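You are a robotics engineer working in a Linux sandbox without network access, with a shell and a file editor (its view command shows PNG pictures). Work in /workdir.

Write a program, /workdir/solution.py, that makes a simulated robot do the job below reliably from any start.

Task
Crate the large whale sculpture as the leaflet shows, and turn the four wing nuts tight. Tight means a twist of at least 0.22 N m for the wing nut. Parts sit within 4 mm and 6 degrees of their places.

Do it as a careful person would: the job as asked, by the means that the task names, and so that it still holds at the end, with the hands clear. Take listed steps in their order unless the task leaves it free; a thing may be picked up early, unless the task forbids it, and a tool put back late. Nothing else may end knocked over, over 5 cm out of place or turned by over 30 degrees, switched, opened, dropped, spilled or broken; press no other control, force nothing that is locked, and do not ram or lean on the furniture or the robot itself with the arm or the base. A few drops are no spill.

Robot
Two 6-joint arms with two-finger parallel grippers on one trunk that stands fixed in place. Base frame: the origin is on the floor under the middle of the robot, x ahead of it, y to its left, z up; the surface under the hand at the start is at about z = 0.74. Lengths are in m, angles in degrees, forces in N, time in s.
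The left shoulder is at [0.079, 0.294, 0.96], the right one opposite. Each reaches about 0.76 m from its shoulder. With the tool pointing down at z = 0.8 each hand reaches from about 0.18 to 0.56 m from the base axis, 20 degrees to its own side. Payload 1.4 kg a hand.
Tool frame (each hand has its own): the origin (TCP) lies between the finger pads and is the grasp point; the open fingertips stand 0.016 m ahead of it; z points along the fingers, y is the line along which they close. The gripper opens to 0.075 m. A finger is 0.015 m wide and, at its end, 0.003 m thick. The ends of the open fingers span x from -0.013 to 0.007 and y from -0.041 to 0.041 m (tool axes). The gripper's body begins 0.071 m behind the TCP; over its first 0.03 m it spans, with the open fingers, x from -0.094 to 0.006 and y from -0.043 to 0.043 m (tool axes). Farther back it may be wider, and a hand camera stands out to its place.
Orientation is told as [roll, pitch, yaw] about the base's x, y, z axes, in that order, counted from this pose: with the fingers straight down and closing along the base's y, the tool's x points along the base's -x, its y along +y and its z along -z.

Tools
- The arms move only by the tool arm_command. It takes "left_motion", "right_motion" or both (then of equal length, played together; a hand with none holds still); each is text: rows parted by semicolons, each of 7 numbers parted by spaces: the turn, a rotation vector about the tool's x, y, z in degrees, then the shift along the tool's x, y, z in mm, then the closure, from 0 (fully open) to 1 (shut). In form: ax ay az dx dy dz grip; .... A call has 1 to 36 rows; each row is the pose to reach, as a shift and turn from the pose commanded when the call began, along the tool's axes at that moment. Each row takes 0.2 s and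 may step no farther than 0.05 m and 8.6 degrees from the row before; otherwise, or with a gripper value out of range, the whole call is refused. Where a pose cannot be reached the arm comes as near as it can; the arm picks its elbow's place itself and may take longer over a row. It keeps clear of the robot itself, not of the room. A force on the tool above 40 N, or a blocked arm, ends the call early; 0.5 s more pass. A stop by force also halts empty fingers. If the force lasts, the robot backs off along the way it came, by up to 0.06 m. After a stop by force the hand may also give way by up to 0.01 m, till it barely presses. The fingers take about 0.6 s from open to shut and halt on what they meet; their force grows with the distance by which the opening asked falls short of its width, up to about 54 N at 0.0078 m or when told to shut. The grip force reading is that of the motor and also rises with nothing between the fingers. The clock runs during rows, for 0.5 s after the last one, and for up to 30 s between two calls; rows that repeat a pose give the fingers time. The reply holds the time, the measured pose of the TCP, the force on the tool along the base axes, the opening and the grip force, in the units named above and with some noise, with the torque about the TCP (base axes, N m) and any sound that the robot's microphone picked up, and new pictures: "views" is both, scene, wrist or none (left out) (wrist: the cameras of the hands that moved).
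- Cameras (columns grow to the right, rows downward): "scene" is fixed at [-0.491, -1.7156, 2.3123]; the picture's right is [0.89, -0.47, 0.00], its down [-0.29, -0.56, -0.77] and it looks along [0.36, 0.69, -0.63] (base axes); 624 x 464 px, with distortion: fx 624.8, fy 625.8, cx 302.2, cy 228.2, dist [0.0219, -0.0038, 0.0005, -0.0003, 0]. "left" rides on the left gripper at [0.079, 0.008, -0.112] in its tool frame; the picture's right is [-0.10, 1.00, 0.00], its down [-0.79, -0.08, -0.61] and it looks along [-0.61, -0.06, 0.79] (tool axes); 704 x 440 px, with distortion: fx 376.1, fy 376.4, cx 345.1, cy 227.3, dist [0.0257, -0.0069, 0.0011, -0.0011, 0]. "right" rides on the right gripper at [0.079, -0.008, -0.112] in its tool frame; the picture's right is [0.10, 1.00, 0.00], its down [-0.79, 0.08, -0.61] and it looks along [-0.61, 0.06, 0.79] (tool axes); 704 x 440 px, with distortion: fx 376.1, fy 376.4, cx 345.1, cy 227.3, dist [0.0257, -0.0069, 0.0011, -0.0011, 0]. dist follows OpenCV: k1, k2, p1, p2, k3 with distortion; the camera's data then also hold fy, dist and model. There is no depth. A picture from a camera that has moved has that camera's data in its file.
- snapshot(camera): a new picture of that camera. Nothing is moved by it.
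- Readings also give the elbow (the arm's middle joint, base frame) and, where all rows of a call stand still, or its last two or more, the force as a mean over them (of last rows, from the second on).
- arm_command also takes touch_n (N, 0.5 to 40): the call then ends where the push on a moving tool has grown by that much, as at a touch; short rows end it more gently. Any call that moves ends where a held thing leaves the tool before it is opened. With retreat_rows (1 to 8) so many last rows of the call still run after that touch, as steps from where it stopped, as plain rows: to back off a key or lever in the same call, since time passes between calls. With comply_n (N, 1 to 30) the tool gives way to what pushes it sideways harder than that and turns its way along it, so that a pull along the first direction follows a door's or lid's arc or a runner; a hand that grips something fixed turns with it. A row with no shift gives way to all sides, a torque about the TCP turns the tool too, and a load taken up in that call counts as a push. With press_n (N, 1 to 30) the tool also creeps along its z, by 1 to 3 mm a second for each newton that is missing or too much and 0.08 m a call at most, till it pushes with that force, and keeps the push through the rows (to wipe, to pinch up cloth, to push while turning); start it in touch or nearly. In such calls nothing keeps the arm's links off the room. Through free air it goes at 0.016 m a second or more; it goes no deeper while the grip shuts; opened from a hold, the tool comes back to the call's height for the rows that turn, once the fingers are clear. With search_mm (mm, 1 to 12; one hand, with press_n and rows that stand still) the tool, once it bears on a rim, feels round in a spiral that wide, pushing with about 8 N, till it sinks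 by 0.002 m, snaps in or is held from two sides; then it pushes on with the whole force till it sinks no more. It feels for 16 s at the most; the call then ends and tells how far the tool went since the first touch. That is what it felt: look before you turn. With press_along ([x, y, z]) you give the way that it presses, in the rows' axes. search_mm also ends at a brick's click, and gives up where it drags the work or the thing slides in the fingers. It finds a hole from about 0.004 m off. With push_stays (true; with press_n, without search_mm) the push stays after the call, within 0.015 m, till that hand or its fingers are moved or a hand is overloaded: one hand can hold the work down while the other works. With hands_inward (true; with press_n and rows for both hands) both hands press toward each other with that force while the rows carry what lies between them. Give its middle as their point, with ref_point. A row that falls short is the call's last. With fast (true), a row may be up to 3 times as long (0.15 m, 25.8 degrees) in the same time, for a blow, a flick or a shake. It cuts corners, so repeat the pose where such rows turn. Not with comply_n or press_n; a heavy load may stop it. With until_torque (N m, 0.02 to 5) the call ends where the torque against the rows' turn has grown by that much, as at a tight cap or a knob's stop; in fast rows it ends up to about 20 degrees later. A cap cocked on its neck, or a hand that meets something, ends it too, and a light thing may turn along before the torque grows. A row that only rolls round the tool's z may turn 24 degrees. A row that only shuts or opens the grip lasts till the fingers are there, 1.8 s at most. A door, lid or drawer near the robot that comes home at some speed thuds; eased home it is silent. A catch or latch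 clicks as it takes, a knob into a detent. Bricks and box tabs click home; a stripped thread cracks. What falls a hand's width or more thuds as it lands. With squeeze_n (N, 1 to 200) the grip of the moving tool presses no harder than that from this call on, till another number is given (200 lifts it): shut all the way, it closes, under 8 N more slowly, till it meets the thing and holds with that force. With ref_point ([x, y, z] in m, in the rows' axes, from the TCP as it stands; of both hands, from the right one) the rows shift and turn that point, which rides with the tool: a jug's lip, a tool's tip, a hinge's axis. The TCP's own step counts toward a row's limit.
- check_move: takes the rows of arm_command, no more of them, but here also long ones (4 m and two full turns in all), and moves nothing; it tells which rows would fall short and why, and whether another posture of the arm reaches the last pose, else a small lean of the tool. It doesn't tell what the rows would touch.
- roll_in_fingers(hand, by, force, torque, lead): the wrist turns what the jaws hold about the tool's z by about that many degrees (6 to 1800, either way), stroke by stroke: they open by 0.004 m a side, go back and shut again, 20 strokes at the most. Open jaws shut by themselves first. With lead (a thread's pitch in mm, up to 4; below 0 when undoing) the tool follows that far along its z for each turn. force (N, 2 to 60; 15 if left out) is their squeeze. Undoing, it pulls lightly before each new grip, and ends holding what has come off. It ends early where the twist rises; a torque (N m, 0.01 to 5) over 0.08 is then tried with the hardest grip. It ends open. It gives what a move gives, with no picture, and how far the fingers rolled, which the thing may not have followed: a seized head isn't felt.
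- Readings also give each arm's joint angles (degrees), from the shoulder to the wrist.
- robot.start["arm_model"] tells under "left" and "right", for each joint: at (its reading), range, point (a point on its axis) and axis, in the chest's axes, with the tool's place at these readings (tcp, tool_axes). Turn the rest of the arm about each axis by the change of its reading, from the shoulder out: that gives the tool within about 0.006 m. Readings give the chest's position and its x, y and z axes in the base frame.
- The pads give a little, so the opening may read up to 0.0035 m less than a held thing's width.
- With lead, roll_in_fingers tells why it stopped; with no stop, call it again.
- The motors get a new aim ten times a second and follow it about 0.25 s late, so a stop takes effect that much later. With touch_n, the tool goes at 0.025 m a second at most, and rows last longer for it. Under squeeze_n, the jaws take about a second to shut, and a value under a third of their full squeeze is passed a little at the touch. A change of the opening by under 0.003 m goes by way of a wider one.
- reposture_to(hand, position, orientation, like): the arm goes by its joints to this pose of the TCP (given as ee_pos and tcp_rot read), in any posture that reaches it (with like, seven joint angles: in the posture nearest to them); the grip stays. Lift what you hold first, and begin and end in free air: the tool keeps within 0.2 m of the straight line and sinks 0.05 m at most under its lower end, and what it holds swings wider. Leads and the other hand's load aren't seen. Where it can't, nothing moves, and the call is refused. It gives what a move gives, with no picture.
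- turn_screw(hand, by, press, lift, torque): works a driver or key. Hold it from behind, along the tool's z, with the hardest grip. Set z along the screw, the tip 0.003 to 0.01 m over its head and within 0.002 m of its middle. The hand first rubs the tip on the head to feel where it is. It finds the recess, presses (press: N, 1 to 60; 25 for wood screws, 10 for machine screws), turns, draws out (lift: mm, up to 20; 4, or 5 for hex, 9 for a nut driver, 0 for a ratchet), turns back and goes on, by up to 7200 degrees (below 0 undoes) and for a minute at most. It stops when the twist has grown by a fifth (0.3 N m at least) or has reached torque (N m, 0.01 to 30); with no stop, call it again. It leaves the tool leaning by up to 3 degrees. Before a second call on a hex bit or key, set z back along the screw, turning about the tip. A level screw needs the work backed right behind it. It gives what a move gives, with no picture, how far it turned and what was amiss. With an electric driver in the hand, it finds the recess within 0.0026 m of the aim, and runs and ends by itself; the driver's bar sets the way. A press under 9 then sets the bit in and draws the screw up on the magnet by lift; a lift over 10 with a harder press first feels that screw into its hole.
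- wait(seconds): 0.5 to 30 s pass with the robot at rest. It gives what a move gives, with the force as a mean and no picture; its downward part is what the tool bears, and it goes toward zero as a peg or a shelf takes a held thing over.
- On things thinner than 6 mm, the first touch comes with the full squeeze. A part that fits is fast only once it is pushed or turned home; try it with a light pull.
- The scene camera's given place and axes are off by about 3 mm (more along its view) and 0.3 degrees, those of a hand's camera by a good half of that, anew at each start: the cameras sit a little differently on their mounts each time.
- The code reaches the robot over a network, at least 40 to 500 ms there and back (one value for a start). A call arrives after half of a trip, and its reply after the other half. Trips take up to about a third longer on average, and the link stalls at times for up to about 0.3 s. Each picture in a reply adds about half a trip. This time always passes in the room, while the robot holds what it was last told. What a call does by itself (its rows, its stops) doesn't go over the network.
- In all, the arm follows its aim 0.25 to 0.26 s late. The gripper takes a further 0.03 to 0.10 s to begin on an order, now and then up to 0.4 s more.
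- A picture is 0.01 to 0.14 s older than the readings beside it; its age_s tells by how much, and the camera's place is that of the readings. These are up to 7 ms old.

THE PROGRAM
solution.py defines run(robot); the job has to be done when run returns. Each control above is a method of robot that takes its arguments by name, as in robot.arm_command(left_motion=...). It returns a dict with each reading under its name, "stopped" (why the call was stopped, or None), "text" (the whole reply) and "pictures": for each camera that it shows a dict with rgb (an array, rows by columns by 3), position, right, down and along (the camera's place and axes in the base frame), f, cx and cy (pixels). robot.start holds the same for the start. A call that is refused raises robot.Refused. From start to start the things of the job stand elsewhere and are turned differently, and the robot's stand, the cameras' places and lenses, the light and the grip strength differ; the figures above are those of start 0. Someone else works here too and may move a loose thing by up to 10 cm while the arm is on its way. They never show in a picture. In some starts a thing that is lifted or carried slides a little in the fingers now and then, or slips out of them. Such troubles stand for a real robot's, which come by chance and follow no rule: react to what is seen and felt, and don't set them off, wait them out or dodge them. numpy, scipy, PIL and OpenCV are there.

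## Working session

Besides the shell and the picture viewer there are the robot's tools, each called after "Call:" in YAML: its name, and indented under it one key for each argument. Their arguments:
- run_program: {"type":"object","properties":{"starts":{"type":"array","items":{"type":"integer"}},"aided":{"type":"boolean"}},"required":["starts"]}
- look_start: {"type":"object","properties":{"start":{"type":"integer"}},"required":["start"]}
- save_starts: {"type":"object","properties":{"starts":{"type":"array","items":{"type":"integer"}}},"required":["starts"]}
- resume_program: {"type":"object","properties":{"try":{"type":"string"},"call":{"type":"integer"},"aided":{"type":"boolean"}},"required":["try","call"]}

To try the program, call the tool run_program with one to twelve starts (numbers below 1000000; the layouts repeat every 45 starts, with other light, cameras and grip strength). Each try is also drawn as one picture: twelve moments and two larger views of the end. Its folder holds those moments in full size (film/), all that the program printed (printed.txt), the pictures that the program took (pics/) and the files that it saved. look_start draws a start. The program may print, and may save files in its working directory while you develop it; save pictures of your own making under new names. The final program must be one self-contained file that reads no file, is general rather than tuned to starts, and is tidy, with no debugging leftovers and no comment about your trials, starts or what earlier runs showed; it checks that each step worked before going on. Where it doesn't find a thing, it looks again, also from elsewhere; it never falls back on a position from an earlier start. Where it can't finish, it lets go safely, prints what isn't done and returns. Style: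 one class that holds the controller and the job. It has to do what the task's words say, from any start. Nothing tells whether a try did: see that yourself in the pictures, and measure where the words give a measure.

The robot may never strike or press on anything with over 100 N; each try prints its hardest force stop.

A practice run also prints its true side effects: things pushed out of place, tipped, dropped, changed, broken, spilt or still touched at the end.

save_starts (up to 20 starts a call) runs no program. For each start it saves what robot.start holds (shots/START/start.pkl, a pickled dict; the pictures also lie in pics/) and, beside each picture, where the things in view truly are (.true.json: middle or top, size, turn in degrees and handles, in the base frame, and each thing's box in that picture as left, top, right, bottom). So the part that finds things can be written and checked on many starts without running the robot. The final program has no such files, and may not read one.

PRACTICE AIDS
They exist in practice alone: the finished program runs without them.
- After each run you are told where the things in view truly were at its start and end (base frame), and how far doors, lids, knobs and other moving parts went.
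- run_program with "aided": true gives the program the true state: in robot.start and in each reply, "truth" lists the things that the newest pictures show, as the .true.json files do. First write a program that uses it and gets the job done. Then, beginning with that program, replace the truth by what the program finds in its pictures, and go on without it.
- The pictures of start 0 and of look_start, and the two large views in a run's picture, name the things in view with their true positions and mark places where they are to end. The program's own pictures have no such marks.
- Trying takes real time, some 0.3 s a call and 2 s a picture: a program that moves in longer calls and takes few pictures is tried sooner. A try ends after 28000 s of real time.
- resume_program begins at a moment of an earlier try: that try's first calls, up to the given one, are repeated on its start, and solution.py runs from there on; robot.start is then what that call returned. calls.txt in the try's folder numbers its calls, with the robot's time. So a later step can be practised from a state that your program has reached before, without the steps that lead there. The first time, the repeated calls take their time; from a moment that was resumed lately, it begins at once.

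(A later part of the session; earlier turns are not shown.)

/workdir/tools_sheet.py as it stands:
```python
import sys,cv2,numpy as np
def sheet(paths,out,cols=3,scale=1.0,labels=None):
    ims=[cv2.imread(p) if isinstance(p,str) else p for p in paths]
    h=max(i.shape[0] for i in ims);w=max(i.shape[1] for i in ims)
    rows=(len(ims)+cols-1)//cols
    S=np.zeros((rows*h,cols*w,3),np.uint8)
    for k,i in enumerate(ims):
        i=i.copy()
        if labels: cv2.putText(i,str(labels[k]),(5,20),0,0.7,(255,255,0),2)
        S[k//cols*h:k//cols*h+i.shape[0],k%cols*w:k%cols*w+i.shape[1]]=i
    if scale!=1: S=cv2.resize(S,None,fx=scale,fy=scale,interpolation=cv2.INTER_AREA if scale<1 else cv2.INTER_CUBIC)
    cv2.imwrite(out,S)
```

View /workdir/tmp/a.png

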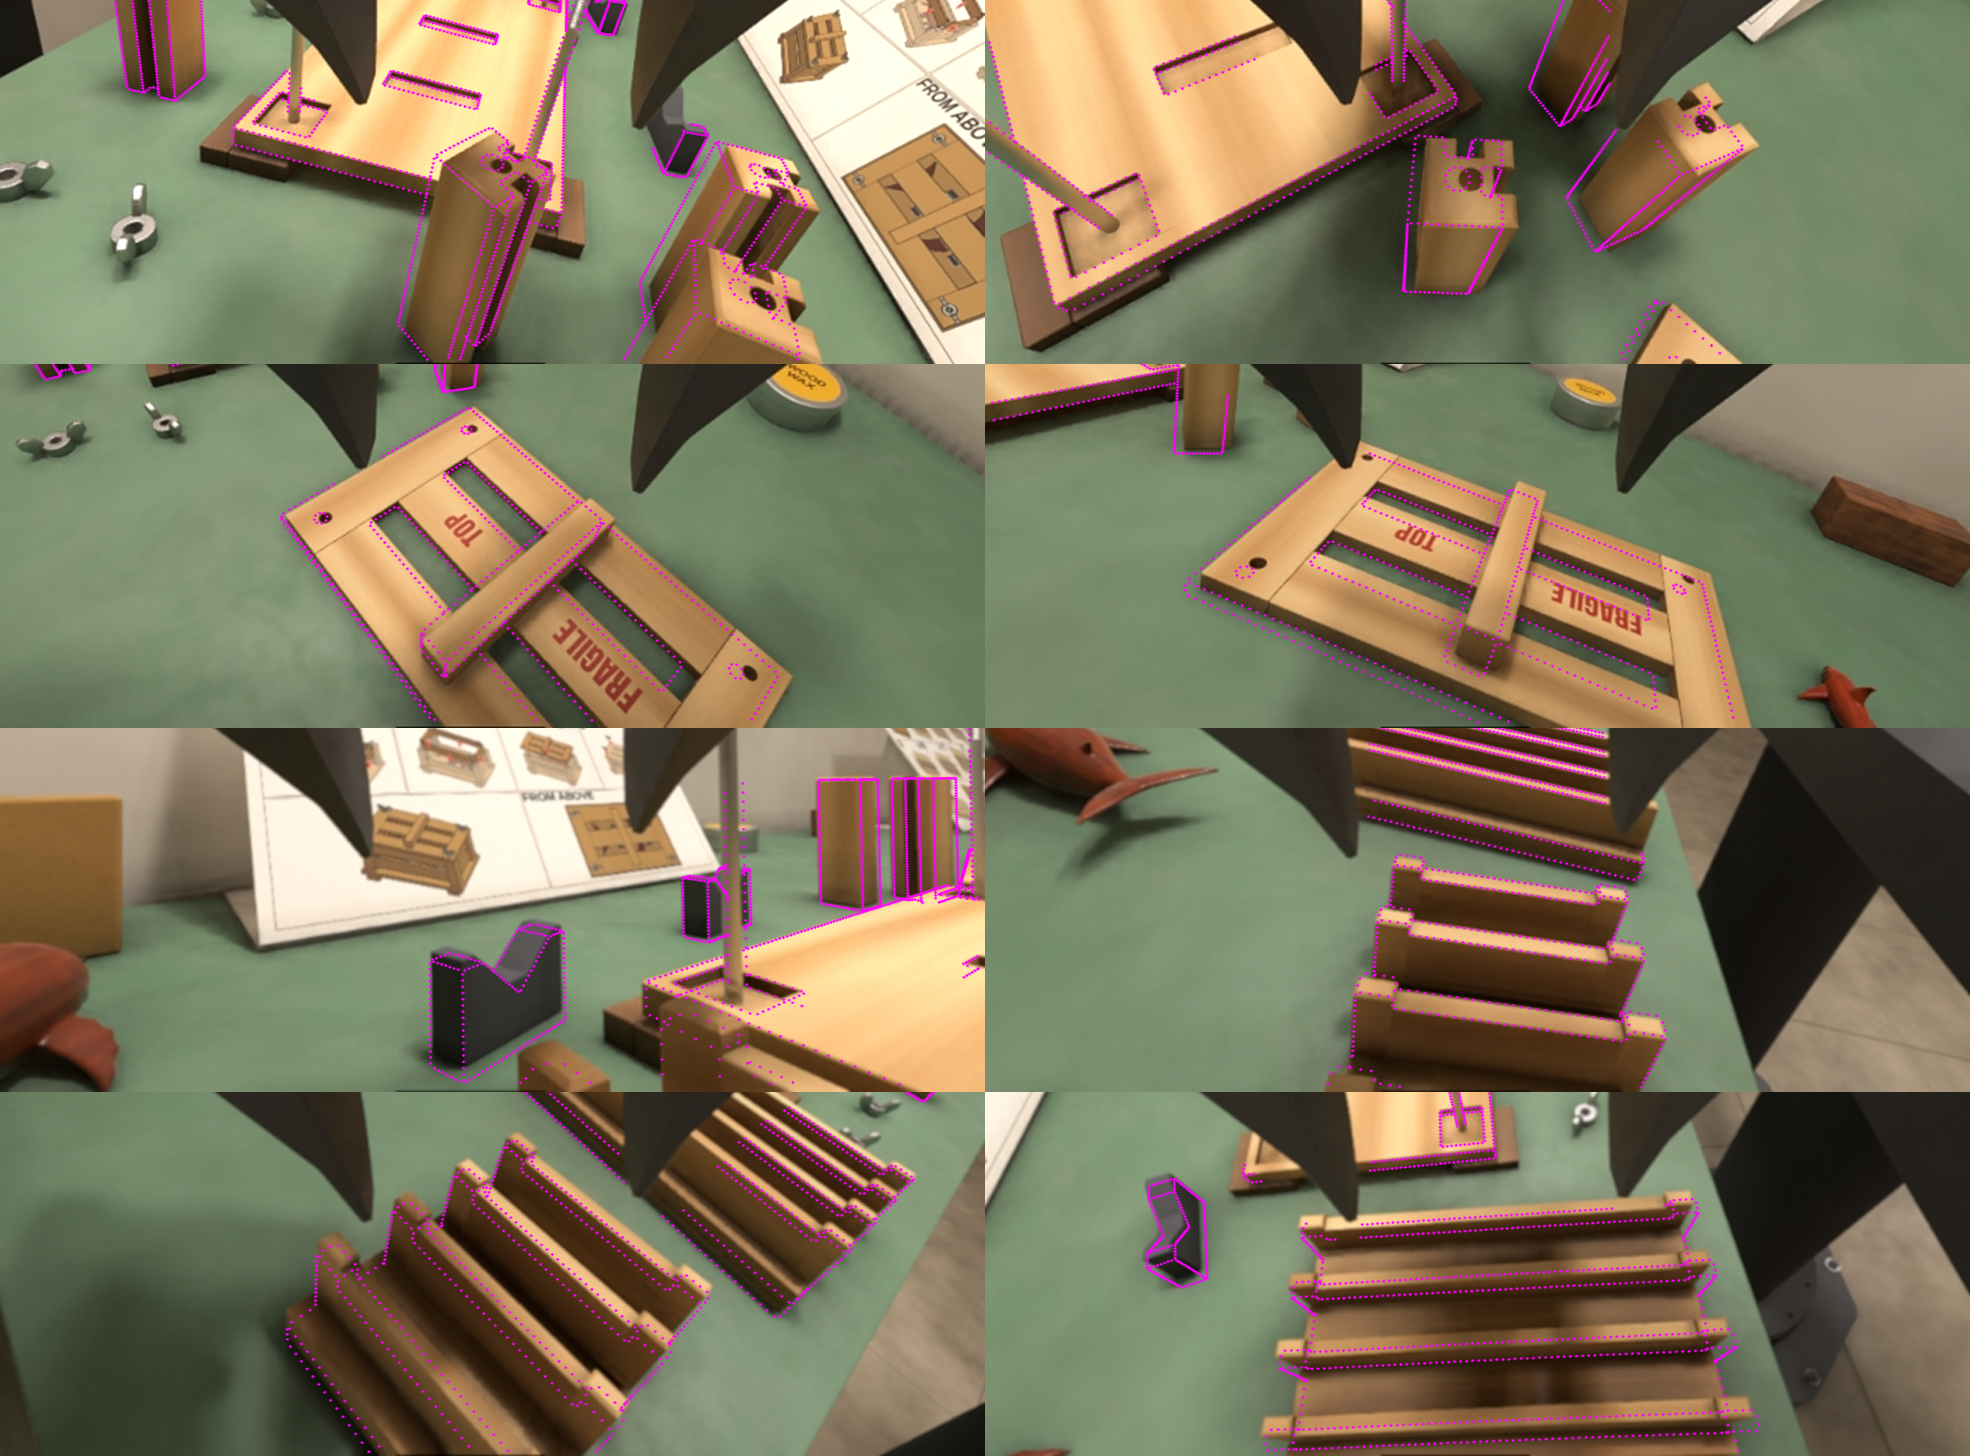

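```bash
cd /workdir && ls && wc -l src/*.py *.py && cat src/a_head.py src/b_geom.py src/c_shape.py src/d_view.py
```

```text
__pycache__
ba.py
calfit.py
camlib.py
dev.py
explib.py
kin.py
pics
runs
shots
solution.py
src
start0
t_base0.py
t_base1.py
t_base2.py
t_cal.py
t_kin.py
t_mount.py
t_parts0.py
t_parts1.py
t_show.py
t_top.py
tmp
tools_lay.py
tools_sheet.py
   10 src/a_head.py
   71 src/b_geom.py
   89 src/c_shape.py
  144 src/d_view.py
   38 ba.py
   85 calfit.py
   15 camlib.py
   46 dev.py
   44 explib.py
   45 kin.py
   34 solution.py
   22 t_base0.py
    8 t_base1.py
   22 t_base2.py
    9 t_cal.py
   17 t_kin.py
   17 t_mount.py
   25 t_parts0.py
   67 t_parts1.py
   11 t_show.py
   15 t_top.py
   17 tools_lay.py
   12 tools_sheet.py
  863 total
from collections import namedtuple

import cv2
import numpy as np
from scipy.spatial import ConvexHull
from scipy.spatial.transform import Rotation

MM = 0.001
DEG = np.pi / 180
EX, EY, EZ = np.eye(3)


# ---------------------------------------------------------------- rigid poses (4 x 4 matrices)

def unit(v):
    v = np.asarray(v, float)
    return v / np.maximum(np.linalg.norm(v, axis=-1, keepdims=True), 1e-12)


def wrap(angle, period=2 * np.pi):
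    return (angle + period / 2) % period - period / 2


def turn(vector):
    return cv2.Rodrigues(np.asarray(vector, float))[0]


def rotvec(R):
    return Rotation.from_matrix(R).as_rotvec()


def pose(p=(0, 0, 0), R=None):
    T = np.eye(4)
    T[:3, 3] = p
    if R is not None:
        T[:3, :3] = R
    return T


def flat(x, y, z, yaw=0.0):
    return pose((x, y, z), turn(EZ * yaw))


def inv(T):
    return pose(-T[:3, :3].T @ T[:3, 3], T[:3, :3].T)


def apply(T, points):
    return np.asarray(points, float) @ T[:3, :3].T + T[:3, 3]


def shifted(T, d):
    return pose(T[:3, 3] + d, T[:3, :3])


def nudge(T, d):
    """T moved by d = (shift, rotation vector) in its own axes."""
    return T @ pose(d[:3], turn(d[3:]))


def offset(A, B):
    """The d for which nudge(A, d) is B."""
    D = inv(A) @ B
    return np.r_[D[:3, 3], rotvec(D[:3, :3])]


def adjoint(T):
    """Takes a small nudge in the axes of T to the same motion in the axes that T is given in."""
    A = np.zeros((6, 6))
    A[:3, :3] = A[3:, 3:] = T[:3, :3]
    A[:3, 3:] = np.cross(T[:3, 3], T[:3, :3].T).T
    return A


def yaw_of(T):
    return np.arctan2(T[1, 0], T[0, 0])


def spread(shift_mm, turn_deg):
    """Covariance of a nudge from its standard deviations."""
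    return np.diag(np.r_[np.ones(3) * shift_mm * MM, np.ones(3) * turn_deg * DEG] ** 2)


# ---------------------------------------------------------------- shapes: visible edges and convex solids

class Shape:
    """A part as the cameras see it. Its methods take millimetres."""

    def __init__(self, pitch=2.5):
        self.pitch = pitch
        self.edges = np.zeros((0, 13))      # point, tangent, the normals of the two faces, outline only
        self.rods = []                      # ends and radius; their outline depends on the view
        self.solids = []                    # planes (outward normal, distance), middle, radius

    def edge(self, a, b, n1, n2, outline=False):
        a, b = np.asarray(a, float), np.asarray(b, float)
        n = max(1, int(round(np.linalg.norm(b - a) / self.pitch)))
        points = (a + np.outer((np.arange(n) + 0.5) / n, b - a)) * MM
        rest = np.tile(np.r_[unit(b - a), unit(n1), unit(n2), outline], (n, 1))
        self.edges = np.vstack([self.edges, np.c_[points, rest]])

    def rim(self, outline, z, up=1, hollow=False):
        """The edges round a level face; the outline runs anticlockwise."""
        for a, b in zip(outline, np.roll(outline, -1, 0)):
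            side = np.array([b[1] - a[1], a[0] - b[0], 0])
            self.edge((*a, z), (*b, z), EZ * up, EZ * up if hollow else side)

    def prism(self, outline, z0, z1, bevel=0.0):
        outline = np.asarray(outline, float)
        self.rim(outline, z0 + bevel, -1)
        self.rim(outline, z1 - bevel, 1)
        along = np.roll(outline, -1, 0) - outline
        sides = np.c_[along[:, 1], -along[:, 0], np.zeros(len(along))]
        for k, p in enumerate(outline):
            if np.cross(sides[k - 1], sides[k])[2] > 0:
                self.edge((*p, z0 + 1), (*p, z1 - 1), sides[k - 1], sides[k])

    def rod(self, a, b, radius):
        self.rods.append((np.asarray(a, float) * MM, np.asarray(b, float) * MM, radius * MM))

    def solid(self, corners):
        corners = np.asarray(corners, float) * MM
        planes = np.unique(ConvexHull(corners).equations.round(7), axis=0) * [1, 1, 1, -1]
        middle = (corners.min(0) + corners.max(0)) / 2
        self.solids.append((planes, middle, np.linalg.norm(corners - middle, axis=1).max()))

    def block(self, outline, z0, z1):
        self.solid([(*p, z) for p in outline for z in (z0, z1)])

    def seen_from(self, eye):
        """Points and tangents of the edges that face an eye given in the shape's frame."""
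        E = self.edges
        ray = unit(eye - E[:, :3])
        a, b = (ray * E[:, 6:9]).sum(1), (ray * E[:, 9:12]).sum(1)
        keep = (np.maximum(a, b) > 0.08) & ((E[:, 12] == 0) | (np.minimum(a, b) < 0))
        points, tangents = [E[keep, :3]], [E[keep, 3:6]]
        for a, b, radius in self.rods:
            n = max(2, int(np.linalg.norm(b - a) / MM / self.pitch))
            line = a + np.outer((np.arange(n) + 0.5) / n, b - a)
            side = unit(np.cross(b - a, eye - a)) * radius
            points += [line + side, line - side]
            tangents += [np.tile(unit(b - a), (2 * n, 1))]
        return np.vstack(points), np.vstack(tangents)

    def hides(self, eye, points, slack=0.4 * MM):
        """Which points lie behind this shape; all in the shape's frame."""
        hidden = np.zeros(len(points), bool)
        rays = points - eye
        length = np.linalg.norm(rays, axis=1)
        rays = rays / length[:, None]
        for planes, middle, radius in self.solids:
            depth = rays @ (middle - eye)
            near = np.flatnonzero(~hidden & (np.sum((middle - eye) ** 2) - depth ** 2 < radius ** 2))
            if len(near):
                slope = rays[near] @ planes[:, :3].T
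                slope[np.abs(slope) < 1e-9] = 1e-9
                t = (planes[:, 3] - slack - planes[:, :3] @ eye) / slope
                enter = np.maximum(np.where(slope < 0, t, -np.inf).max(1), 0)
                leave = np.minimum(np.where(slope > 0, t, np.inf).min(1), length[near])
                hidden[near] = enter < leave
        return hidden


def rectangle(w, h, x=0.0, y=0.0):
    return np.array([(-w, -h), (w, -h), (w, h), (-w, h)]) / 2 + (x, y)


def circle(radius, x=0.0, y=0.0, n=12):
    a = np.arange(n) * 2 * np.pi / n
    return np.c_[np.cos(a), np.sin(a)] * radius / np.cos(np.pi / n) + (x, y)


# ---------------------------------------------------------------- pictures and the fitting of shapes to them

class View:
    """One picture with its lens and the best known pose of its camera."""

    def __init__(self, picture):
        self.rgb = np.ascontiguousarray(picture["rgb"])
        self.f = np.array([picture["f"], picture.get("fy", picture["f"])])
        self.c = np.array([picture["cx"], picture["cy"]])
        self.dist = np.array(picture.get("dist", np.zeros(5)), float)
        u, _, v = np.linalg.svd(np.c_[picture["right"], picture["down"], picture["along"]])
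        self.given = pose(picture["position"], u @ v)
        self.T = self.given
        self.smooth = cv2.GaussianBlur(self.rgb.astype(np.float32), (0, 0), 0.7)
        self.free = np.zeros(self.rgb.shape[:2], np.uint8)      # 1 where the robot's own hand is not in the way
        self.free[3:-3, 3:-3] = 1
        self.slopes = {}

    def pixels(self, points):
        """Pixels of points given in the camera's frame."""
        z = np.maximum(points[..., 2], 1e-3)
        x, y = np.clip(points[..., 0] / z, -2, 2), np.clip(points[..., 1] / z, -2, 2)
        k1, k2, p1, p2, k3 = self.dist
        r2 = x * x + y * y
        k = 1 + r2 * (k1 + r2 * (k2 + r2 * k3))
        return np.stack([x * k + 2 * p1 * x * y + p2 * (r2 + 2 * x * x),
                         y * k + p1 * (r2 + 2 * y * y) + 2 * p2 * x * y], -1) * self.f + self.c

    def project(self, points):
        return self.pixels(apply(inv(self.T), points))

    def rays(self, pixels):
        K = np.array([[self.f[0], 0, self.c[0]], [0, self.f[1], self.c[1]], [0, 0, 1]])
        xy = cv2.undistortPoints(np.asarray(pixels, float).reshape(-1, 1, 2), K, self.dist).reshape(-1, 2)
        return unit(np.c_[xy, np.ones(len(xy))] @ self.T[:3, :3].T)

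    def on_level(self, pixels, z):
        rays = self.rays(pixels)
        return self.T[:3, 3] + rays * ((z - self.T[2, 3]) / np.minimum(rays[:, 2], -1e-3))[:, None]

    @staticmethod
    def lookup(image, pixels, method=cv2.INTER_LINEAR):
        shape = pixels.shape[:-1]
        flat_map = pixels.reshape(-1, 2).astype(np.float32)
        padded = np.vstack([flat_map, np.zeros((-len(flat_map) % 512 or 512, 2), np.float32)]).reshape(-1, 512, 2)
        values = cv2.remap(image, padded, None, method)
        return values.reshape(-1, *image.shape[2:])[:len(flat_map)].reshape(*shape, *image.shape[2:])

    def shows(self, pixels):
        return self.lookup(self.free, pixels, cv2.INTER_NEAREST) > 0

    def edges(self, parts, T, others=()):
        """The visible edge points and tangents of parts [(shape, pose in T)], in the frame T."""
        points, tangents = [], []
        for shape, P in parts:
            p, t = shape.seen_from(apply(inv(T @ P), self.T[:3, 3]))
            points.append(apply(P, p))
            tangents.append(t @ P[:3, :3].T)
        points, tangents = np.vstack(points), np.vstack(tangents)
        keep = self.shows(self.project(apply(T, points)))
        points, tangents = points[keep], tangents[keep]
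        for shape, P in [(s, T @ P) for s, P in parts] + list(others):
            keep = ~shape.hides(apply(inv(P), self.T[:3, 3]), apply(inv(P) @ T, points))
            points, tangents = points[keep], tangents[keep]
        return points, tangents

    def trace(self, points, tangents, T):
        """Pixels and unit normals in the picture of edge points in the frame T, and how long 1 mm of edge looks."""
        C = inv(self.T) @ T
        uv = self.pixels(apply(C, points))
        along = self.pixels(apply(C, points + tangents * MM)) - uv
        return uv, unit(along[:, ::-1] * (1, -1)), np.linalg.norm(along, axis=1)

    def slope_map(self, blur):
        """Edge strength from 0 to 1 for eight directions, each widened by blur pixels."""
        if blur not in self.slopes:
            image = np.sqrt(self.smooth + 4)
            gx, gy = (cv2.Sobel(image, -1, *d, scale=1 / 8) for d in ((1, 0), (0, 1)))
            xx, xy, yy = (gx * gx).sum(2), (gx * gy).sum(2), (gy * gy).sum(2)
            size = np.sqrt((xx - yy) ** 2 + 4 * xy ** 2) + 1e-9
            strength = np.sqrt(size) / (np.sqrt(size) + 0.25) * self.free
            kernel = cv2.getStructuringElement(cv2.MORPH_ELLIPSE, (2 * blur + 1, 2 * blur + 1))
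            maps = []
            for a in np.arange(8) * np.pi / 4:
                match = np.maximum(((xx - yy) * np.cos(a) + 2 * xy * np.sin(a)) / size, 0) ** 4 * strength
                match = cv2.dilate(match.astype(np.float32), kernel)
                maps.append(cv2.GaussianBlur(match, (0, 0), 0.4 + 0.6 * blur))
            self.slopes[blur] = np.stack(maps)
        return self.slopes[blur]

    def scores(self, points, tangents, T, tries, blur):
        """How well the picture bears out the edges at each of the poses in tries; they are visible as at T."""
        normals = self.trace(points, tangents, T)[1]
        direction = np.round(np.arctan2(normals[:, 1], normals[:, 0]) * 8 / np.pi).astype(int) % 8
        C = inv(self.T) @ tries
        uv = self.pixels(np.einsum("kij,nj->kni", C[:, :3, :3], points) + C[:, None, :3, 3]).round().astype(int)
        h, w = self.free.shape
        return self.slope_map(blur)[direction, np.clip(uv[..., 1], 0, h - 1), np.clip(uv[..., 0], 0, w - 1)].mean(1)

    def feel(self, uv, normals, reach):
        """For each pixel, the offset along its normal of the most fitting edge, and that edge's weight."""
        steps = np.arange(-reach - 1.5, reach + 1.6, 0.5)
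        line = uv[:, None] + normals[:, None] * steps[:, None]
        side = normals[:, None, ::-1] * (1, -1)
        profile = sum(self.lookup(self.smooth, line + k * side) for k in (-1.2, 0, 1.2)) / 3
        slope = np.linalg.norm(profile[:, 2:] - profile[:, :-2], axis=2)
        level = np.sqrt(profile[:, 1:-1].mean(2) + 10) / 10
        strength = slope[:, 1:-1] / level[:, 1:-1]
        peak = (slope[:, 1:-1] >= slope[:, :-2]) & (slope[:, 1:-1] > slope[:, 2:]) & self.shows(line[:, 2:-2])
        weight = peak * strength ** 2 / (strength ** 2 + 36)
        best = (weight * np.exp(-(steps[2:-2] / reach) ** 2)).argmax(1)
        k = np.arange(len(uv))
        a, b, c = slope[k, best], slope[k, best + 1], slope[k, best + 2]
        return steps[best + 2] + 0.25 * (a - c) / np.minimum(a - 2 * b + c, -1e-6) * peak[k, best], weight[k, best]

    def fit(self, parts, T, cov, others=(), reaches=(6, 4, 2.5, 2), start=None):
        """Fits the frame T of the parts to the picture; cov is how far it may be off."""
        prior, now = np.linalg.inv(cov), T if start is None else start
        info, share, count = np.zeros((6, 6)), 0.0, 0
        for reach in reaches:
            points, tangents = self.edges(parts, now, others)
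            if len(points) < 6:
                return Fit(T, np.zeros((6, 6)), 0.0, 0)
            uv, normals, length = self.trace(points, tangents, now)
            gap, weight = self.feel(uv, normals, reach)
            found = uv + normals * gap[:, None]
            size = np.minimum(length / 1.5, 1)
            for _ in range(4):
                C = inv(self.T) @ now
                X = apply(C, points)
                miss = ((found - self.pixels(X)) * normals).sum(1)
                g = np.c_[normals * self.f, -(normals * self.f * X[:, :2]).sum(1) / X[:, 2]] / X[:, 2:] @ C[:3, :3]
                J = np.c_[g, np.cross(points, g)]
                w = size * weight / (1 + (miss / (0.25 * reach)) ** 2) ** 2 / 1.2 ** 2
                info = J.T @ (J * w[:, None])
                now = nudge(now, np.linalg.solve(info + prior, J.T @ (w * miss) - prior @ offset(T, now)))
            good = (np.abs(miss) < 1.2) * np.minimum(weight * 2, 1)
            share, count = (good * size).sum() / size.sum(), (good * size).sum()
        return Fit(now, info, share, count)


Fit = namedtuple("Fit", "T info share count")
```

```bash
cd /workdir && cat kin.py explib.py dev.py calfit.py
```

```text
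import numpy as np
from scipy.spatial.transform import Rotation as Rot
R0=np.diag([-1.,1.,-1.])
def rpy(r,p,y): return Rot.from_euler('xyz',[r,p,y],degrees=True).as_matrix()@R0
def rot(axis,a):
    c,s=np.cos(a),np.sin(a)
    if axis==0: return np.array([[1,0,0],[0,c,-s],[0,s,c]])
    if axis==1: return np.array([[c,0,s],[0,1,0],[-s,0,c]])
    return np.array([[c,-s,0],[s,c,0],[0,0,1]])
LIM=np.radians([[-148,173],[-88,118],[2,175],[-88,88],[2,178],[-118,118]])
SIDE={'left':-1,'right':1}
def frames(h,q):
    m=SIDE[h]
    p=np.array([0.06,-0.3*m,0.96]); R=rot(2,m*q[0]); out=[(p,m*R[:,2],R)]
    p=p+R@[0.02,0,0]; R=R@rot(1,q[1]); out.append((p,R[:,1],R))
    p=p+R@[0,0,0.264]; R=R@rot(1,q[2]); out.append((p,R[:,1],R))
    p=p+R@[-0.06,0,0.245]; R=R@rot(1,q[3]); out.append((p,R[:,1],R))
    p=p+R@[0,0,0.074]; R=R@rot(0,m*q[4]); out.append((p,m*R[:,0],R))
    R=R@rot(1,q[5]); out.append((p,R[:,1],R))
    t=p+R@[0.044,0.1663*m,0]; T=R@np.array([[1,0,0],[0,0,m],[0,-m,0]])
    return out,t,T
def fk(h,q): return frames(h,q)[1:]
def ik(h,p,R):
    m=SIDE[h]
    w=p-R@[0.044,0,0.1663]-[0.06,-0.3*m,0.96]
    a=np.arctan2(w[1],w[0]); B=rot(2,a); z=B.T@R[:,2]
    q5=np.arccos(np.clip(m*z[1],-1,1)); pitch=np.arctan2(z[0],z[2])
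    if pitch<-np.pi/2: pitch+=2*np.pi
    r=np.hypot(w[0],w[1])-0.02-0.074*np.sin(pitch); u=w[2]-0.074*np.cos(pitch)
    L1,L2,b=0.264,np.hypot(0.06,0.245),np.arctan2(0.06,0.245)
    c=(r*r+u*u-L1*L1-L2*L2)/(2*L1*L2); e=np.arccos(np.clip(c,-1,1))
    q2=np.arctan2(r,u)-np.arctan2(L2*np.sin(e),L1+L2*np.cos(e)); q3=e+b
    x=(B@rot(1,pitch)@rot(0,m*q5)).T@R[:,0]
    return np.array([m*a,q2,q3,pitch-q2-q3,q5,np.arctan2(-x[2],x[0])]),L1+L2-np.hypot(r,u)
def jac(h,q):
    F,t,T=frames(h,q)
    return np.array([np.r_[np.cross(a,t-p),a] for p,a,_ in F]).T
def readq(o,h): return np.radians(np.delete(o[h+'_joint angles'],2))
if __name__=='__main__':
    import pickle
    np.set_printoptions(precision=4,suppress=True,linewidth=150)
    for tag,o,cmd in pickle.load(open('runs/005_start7/log.pkl','rb')):
        for h in SIDE:
            q=readq(o,h);p,R=fk(h,q);Rm=rpy(*o[h+'_tcp_rot'])
            print(h,(p-o[h+'_ee_pos'])*1000,Rot.from_matrix(R@Rm.T).as_rotvec(degrees=True),np.degrees(ik(h,np.array(o[h+'_ee_pos']),Rm)[0]-q), np.degrees(ik(h,*cmd[h])[0]-q).round(1))
import numpy as np, pickle, time, os
from kin import *
np.set_printoptions(precision=4,suppress=True,linewidth=170)
CAMP={'left':np.array([0.0791,0.0077,-0.1134]),'right':np.array([0.0791,-0.0079,-0.1122])}
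def camR(h):
    m=SIDE[h]; r=np.array([0.0975*m,0.9952,0]); a=np.array([-0.6092,0.0597*m,0.7908]); r/=np.linalg.norm(r); a-=r*(r@a); a/=np.linalg.norm(a)
    return np.c_[r,np.cross(a,r),a]
def viewpose(h,target,R,dist,px=(345,110)):
    d=np.array([(px[0]-345)/376,(px[1]-227)/376,1]); d/=np.linalg.norm(d)
    return np.array(target)-R@(CAMP[h]+dist*camR(h)@d)
def ok(h,p,R,m=2):
    q,s=ik(h,p,R); return s>0.004 and (q>LIM[:,0]+np.radians(m)).all() and (q<LIM[:,1]-np.radians(m)).all() and q[2]>np.radians(24)
class X:
    def __init__(s,robot):
        s.r=robot; s.last=robot.start; s.log=[('start',robot.start,None)]
        s.cmd={h:(np.array(s.last[h+'_ee_pos']),rpy(*s.last[h+'_tcp_rot'])) for h in('left','right')}
        s.g={'left':0.,'right':0.}
    def keep(s,tag,o):
        s.last=o
        s.log.append((tag,{k:v for k,v in o.items()},dict(s.cmd)))
    def rows(s,h,poses,g=None,tag='',**kw):
        p0,Ra=s.cmd[h]
        if g is not None: s.g[h]=g
        rows=[np.r_[Rot.from_matrix(Ra.T@R).as_rotvec(degrees=True),Ra.T@(p-p0)*1000,s.g[h]] for p,R in poses]
        o=s.r.arm_command(**{h+'_motion':';'.join(' '.join('%.4f'%v for v in r) for r in rows)},**kw)
        s.cmd[h]=poses[-1]; s.keep(tag,o); p,R=poses[-1]
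        print(tag,h,'cmd',p,'got',o[h+'_ee_pos'],o[h+'_tcp_rot'],'F',o[h+'_wrist_force'],'dq',np.degrees(ik(h,p,R)[0]-readq(o,h)).round(1),'w',o[h+'_gripper_width'],o['stopped'],o['clock'])
        return o
    def go(s,h,p,R=None,g=None,step=0.04,hold=0,**kw):
        p0,Ra=s.cmd[h]; p=np.array(p,float)
        if R is None: R=Ra
        w=Rot.from_matrix(Ra.T@R).as_rotvec()
        n=max(1,int(np.ceil(max(np.linalg.norm(p-p0)/step,np.degrees(np.linalg.norm(w))/8))))
        return s.rows(h,[(p0+(p-p0)*k/n,Ra@Rot.from_rotvec(w*k/n).as_matrix()) for k in list(range(1,n+1))+[n]*hold],g,**kw)
    def goq(s,h,q,g=None,hold=0,**kw):
        q0=ik(h,*s.cmd[h])[0]
        for n in range(1,80):
            P=[fk(h,q0+(q-q0)*k/n) for k in range(n+1)]
            if all(np.linalg.norm(a[0]-b[0])<0.045 and Rot.from_matrix(a[1].T@b[1]).magnitude()<np.radians(8.3) for a,b in zip(P,P[1:])): break
        P=P[1:]+[P[-1]]*hold
        while len(P)>36: s.rows(h,P[:30],g); P=P[30:]
        return s.rows(h,P,g,**kw)
    def goj(s,h,p,R,**kw): return s.goq(h,ik(h,np.array(p,float),R)[0],**kw)
    def save(s): pickle.dump(s.log,open('log.pkl','wb'))
import glob,pickle,sys,time,json
for _f in sorted(glob.glob('/workdir/src/*.py')): exec(compile(open(_f).read(),_f,'exec'))
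from tools_sheet import sheet
np.set_printoptions(precision=4,suppress=True,linewidth=170)
def start(i): return pickle.load(open(f'/workdir/shots/{i}/start.pkl','rb'))
def pics(run,tags=None):
    out=[]
    for k,(tag,o,cmd) in enumerate(pickle.load(open(f'/workdir/runs/{run}/log.pkl','rb'))):
        if tags is None or tag in tags:
            for c,p in o['pictures'].items(): out.append((k,tag,c,p,o))
    return out
def draw(v,items,s=1,crop=None,flip=False):
    """items: (parts,T,others,colour)"""
    im=cv2.resize(v.rgb[...,::-1],None,fx=s,fy=s,interpolation=cv2.INTER_CUBIC)
    for parts,T,others,col in items:
        p,t=v.edges(parts,T,others)
        if len(p)==0: continue
        for u in (v.project(apply(T,p))+0.5)*s-0.5:
            cv2.circle(im,(int(round(u[0]*8)),int(round(u[1]*8))),6 if s<2 else 9,col,-1,cv2.LINE_AA,3)
    if crop is not None: im=im[int(crop[1]*s):int(crop[3]*s),int(crop[0]*s):int(crop[2]*s)]
    return np.ascontiguousarray(im[::-1,::-1] if flip else im)
def rough_mask(v,h):
    P=np.array([(243,160),(232,162),(15,365),(15,440),(650,440),(630,360),(455,178),(440,178),(432,230),(432,345),(235,345),(252,220)])
    if h=='left': P=P*[-1,1]+[686,0]
    m=np.zeros_like(v.free); cv2.fillPoly(m,[P.astype(np.int32)],1); 
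    P2=np.array([(232,162),(190,205),(75,290),(15,365),(235,345)]);P3=np.array([(455,178),(490,220),(590,295),(630,360),(432,345)])
    for Q in(P2,P3): cv2.fillPoly(m,[(Q*[-1,1]+[686,0] if h=='left' else Q).astype(np.int32)],1)
    v.free&=1-cv2.dilate(m,np.ones((13,13),np.uint8))
def ortho(views,origin,du,dv,nu,nv,res):
    """views with .T in a common frame; origin, axes in mm"""
    U,V=np.meshgrid(np.arange(nu/res)*res,np.arange(nv/res)*res)
    X=(np.array(origin)+U[...,None]*np.array(du)+V[...,None]*np.array(dv))*MM
    L=[]
    for v in views:
        uv=v.project(X).astype(np.float32)
        im=cv2.remap(v.rgb,uv,None,cv2.INTER_CUBIC).astype(np.float32); m=cv2.remap(v.free,uv,None,cv2.INTER_NEAREST)
        im[m==0]=np.nan; L.append(im)
    import warnings; warnings.simplefilter('ignore')
    im=np.nan_to_num(np.nanmedian(L,0))[...,::-1].astype(np.uint8).copy()
    a0=np.dot(origin,du);b0=np.dot(origin,dv)
    for a in np.arange(np.ceil(a0/10)*10,a0+nu,10):
        x=int(round((a-a0)/res)); cv2.line(im,(x,0),(x,8),(255,255,0)); 
        if a%20==0 or res<0.15: cv2.putText(im,'%d'%(a*np.sum(du)),(x-10,20),0,0.35,(255,255,0))
    for b in np.arange(np.ceil(b0/10)*10,b0+nv,10):
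        y=int(round((b-b0)/res)); cv2.line(im,(0,y),(8,y),(255,255,0)); cv2.putText(im,'%d'%(b*np.sum(dv)),(10,y+4),0,0.35,(255,255,0))
    return im
from dev import *
import kin, explib
def grav(h,q):
    F,t,R=kin.frames(h,q); P=[f[0] for f in F]
    ms=[(1,1.3,(P[1]+P[2])/2),(2,0.9,(P[2]+P[3])/2),(3,0.45,(P[3]+P[4])/2),(4,0.35,P[4]),(5,0.8,t+R@[-0.035,0,-0.1])]
    return np.array([sum(np.cross(c-P[j],[0,0,-9.81*m])@F[j][1] for i,m,c in ms if i>=j) for j in range(6)])
def load(run,res,scale=1.0,width=0.3):
    LOG=pickle.load(open(f'runs/{run}/log.pkl','rb'));D=[];play={h:np.zeros(6) for h in kin.SIDE};prev={}
    for k,(tag,o,cmd) in enumerate(LOG):
        for h in kin.SIDE:
            q=kin.ik(h,np.array(o[h+'_ee_pos']),kin.rpy(*o[h+'_tcp_rot']))[0]
            if h in prev: play[h]=np.clip(play[h]-(q-prev[h])/(width*DEG),-1,1)
            prev[h]=q
            if k in res and h in o['pictures']:
                T,info=res[k]; T=T.copy(); T[:3,3]*=scale
                v=View(o['pictures'][h]); M=pose(explib.CAMP[h],explib.camR(h)); Tt=v.given@inv(M)
                q=kin.ik(h,Tt[:3,3],Tt[:3,:3])[0]; qc=kin.ik(h,*cmd[h])[0]
                D.append(dict(run=run,k=k,h=h,q=q,T=T,info=info,M=M,e=qc-q,g=grav(h,q),play=play[h].copy()))
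    return D
def fkgen(h,q,dq,geo):
    """geo: 6x6 small nudges after each joint (world-ish local axes)"""
    F,t,R=kin.frames(h,q+dq); T=pose(t,R); Js=[]
    for j in range(5,-1,-1):
        Fj=pose(F[j][0],F[j][2] if j else None); T=nudge(Fj,geo[j])@inv(Fj)@T
    return T
def solve(D,terms,B0,sj=0.05,show=False,iters=4):
    """terms: name->(sd, shared?, fn(d)->6 basis values per joint); plus 'geo' sd"""
    idx={};sd=[]
    def slot(key,s):
        if key not in idx: idx[key]=np.arange(len(sd),len(sd)+len(s)); sd.extend(s)
        return idx[key]
    for d in D:
        own=(d['run'],d['h'])
        d['ib']=slot(('base',d['run']),[1e-5,1e-5,1e-5,terms.get('yaw',0.01)*DEG]); d['im']=slot(('mount',own),[1.3*MM]*3+[0.15*DEG]*3)
        d['ig']=slot(('geo',own),list(np.tile(np.repeat(np.array(terms.get('geo',(1e-4,1e-4)))*[MM,DEG],3),6)))
        if 'root' in terms:
            for j,v in enumerate(terms['root']): sd[d['ig'][j]]=v*(MM if j<3 else DEG)
        if 'tool' in terms:
            for j,v in enumerate(terms['tool']): sd[d['ig'][30+j]]=v*(MM if j<3 else DEG)
        d['it']=[(slot((n,None if t[1] else own),list(np.ones(6)*t[0]*DEG)),t[2](d)) for n,t in terms.items() if n not in('geo','yaw','root','tool')]
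    sd=np.array(sd);x=np.zeros(len(sd))
    for it in range(iters):
        H=np.diag(1/sd**2);g=-x/sd**2;cost=0;ld=0;out=[]
        for d in D:
            h=d['h'];dq=sum(x[i]*b for i,b in d['it']); Bx=flat(*(np.r_[B0[d['run']],0]+x[d['ib']]))
            Tt=fkgen(h,d['q'],dq,x[d['ig']].reshape(6,6)); Tc=Tt@nudge(d['M'],x[d['im']])
            e=offset(inv(Bx)@Tc,d['T']); F,t,R=kin.frames(h,d['q']+dq); A=adjoint(inv(Tc))
            Jq=np.array([A@np.r_[np.cross(p,a),a] for p,a,_ in F]).T
            J=np.zeros((6,len(x)))
            for i,b in d['it']: J[:,i]+=Jq*b
            J[:,d['im']]=np.eye(6); J[:,d['ib']]=-(adjoint(inv(Tc)@Bx))[:,[0,1,2,5]]
            J[:,d['ig']]=np.hstack([A@adjoint(pose(f[0],f[2] if j else None)) for j,f in enumerate(F)])
            C=np.linalg.inv(d['info'])*0.5+(Jq*(np.ones(6)*sj*DEG)**2)@Jq.T; W=np.linalg.inv(C)
            c=e@W@e; W=W/max(1,c/20)
            H+=J.T@W@J;g+=J.T@W@e;cost+=min(c,40);ld+=np.linalg.slogdet(C)[1]
            tip=adjoint(inv(Tt)@Tc)@e; out.append((d,c,np.r_[Tt[:3,:3]@tip[:3]/MM,Tt[:3,:3]@tip[3:]/DEG],(np.ones(6)*sj*DEG)**2*(Jq.T@W@e)/DEG))
        x+=np.linalg.solve(H,g)
    ev=cost+((x/sd)**2).sum()+np.linalg.slogdet(H*sd[:,None]*sd)[1]+ld
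    print(list(terms),'sj',sj,'cost %.0f'%cost,'evidence %.0f'%ev,'tip rms',np.sqrt(np.mean([o[2]**2 for o in out],0)).round(2))
    if show:
        S=np.sqrt(np.diag(np.linalg.inv(H)))
        for key,i in idx.items():
            pass
            u=np.array([MM,MM,MM,DEG]) if key[0]=='base' else np.tile(np.repeat([MM,DEG],3),len(i)//6) if key[0] in('mount','geo') else DEG
            print('  ',key,(x[i]/u).round(2),'+-',(S[i]/u).round(2) if len(i)<7 else '')
        if show>1:
            for d,c,tip,dq in out: print(d['k'],d['h'],round(c),tip.round(2),dq.round(2),d['play'].round(1),(d['q']/DEG).round())
    return x,idx
one=lambda d:np.ones(6)
QM=np.radians([30,25,80,45,95,20])
TERMS=dict(off=(3,0,one),comp=(0.5,1,lambda d:d['g']),play=(0.5,1,lambda d:d['play']),gain=(1,0,lambda d:d['q']-QM),quad=(0.5,0,lambda d:(d['q']-QM)**2),
  gsign=(0.3,1,lambda d:np.tanh(d['g']/0.05)),err=(0.5,1,lambda d:d['e']/DEG))
if __name__=='__main__':
    res,par=pickle.load(open('tmp/base1.pkl','rb'))
    D=load('007_start7',res,1.0065); B0={'007_start7':[0.463,-0.015,0.762]}
    for names in (['off'],['off','play'],['off','play','comp'],['off','play','gain'],['off','play','comp','gain'],['off','play','comp','gain','quad'],['off','play','comp','err'],['off','play','comp','gsign']):
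        solve(D,{n:TERMS[n] for n in names},B0)
    solve(D,{**{n:TERMS[n] for n in ['off','play','comp']},'geo':(1,0.3)},B0)
    solve(D,{**{n:TERMS[n] for n in ['off','play','comp']},'yaw':3},B0)
    solve(D,{n:TERMS[n] for n in ['off','play','comp','gain']},B0,show=2)
def predict(D,terms,x,idx):
    for d in D:
        own=(d['run'],d['h'])
        dq=sum(x[idx[(n,None if t[1] else own)]]*t[2](d) for n,t in terms.items() if n not in('geo','yaw','root','tool'))
        d['Tc']=fkgen(d['h'],d['q'],dq,x[idx[('geo',own)]].reshape(6,6))@nudge(d['M'],x[idx[('mount',own)]])
```

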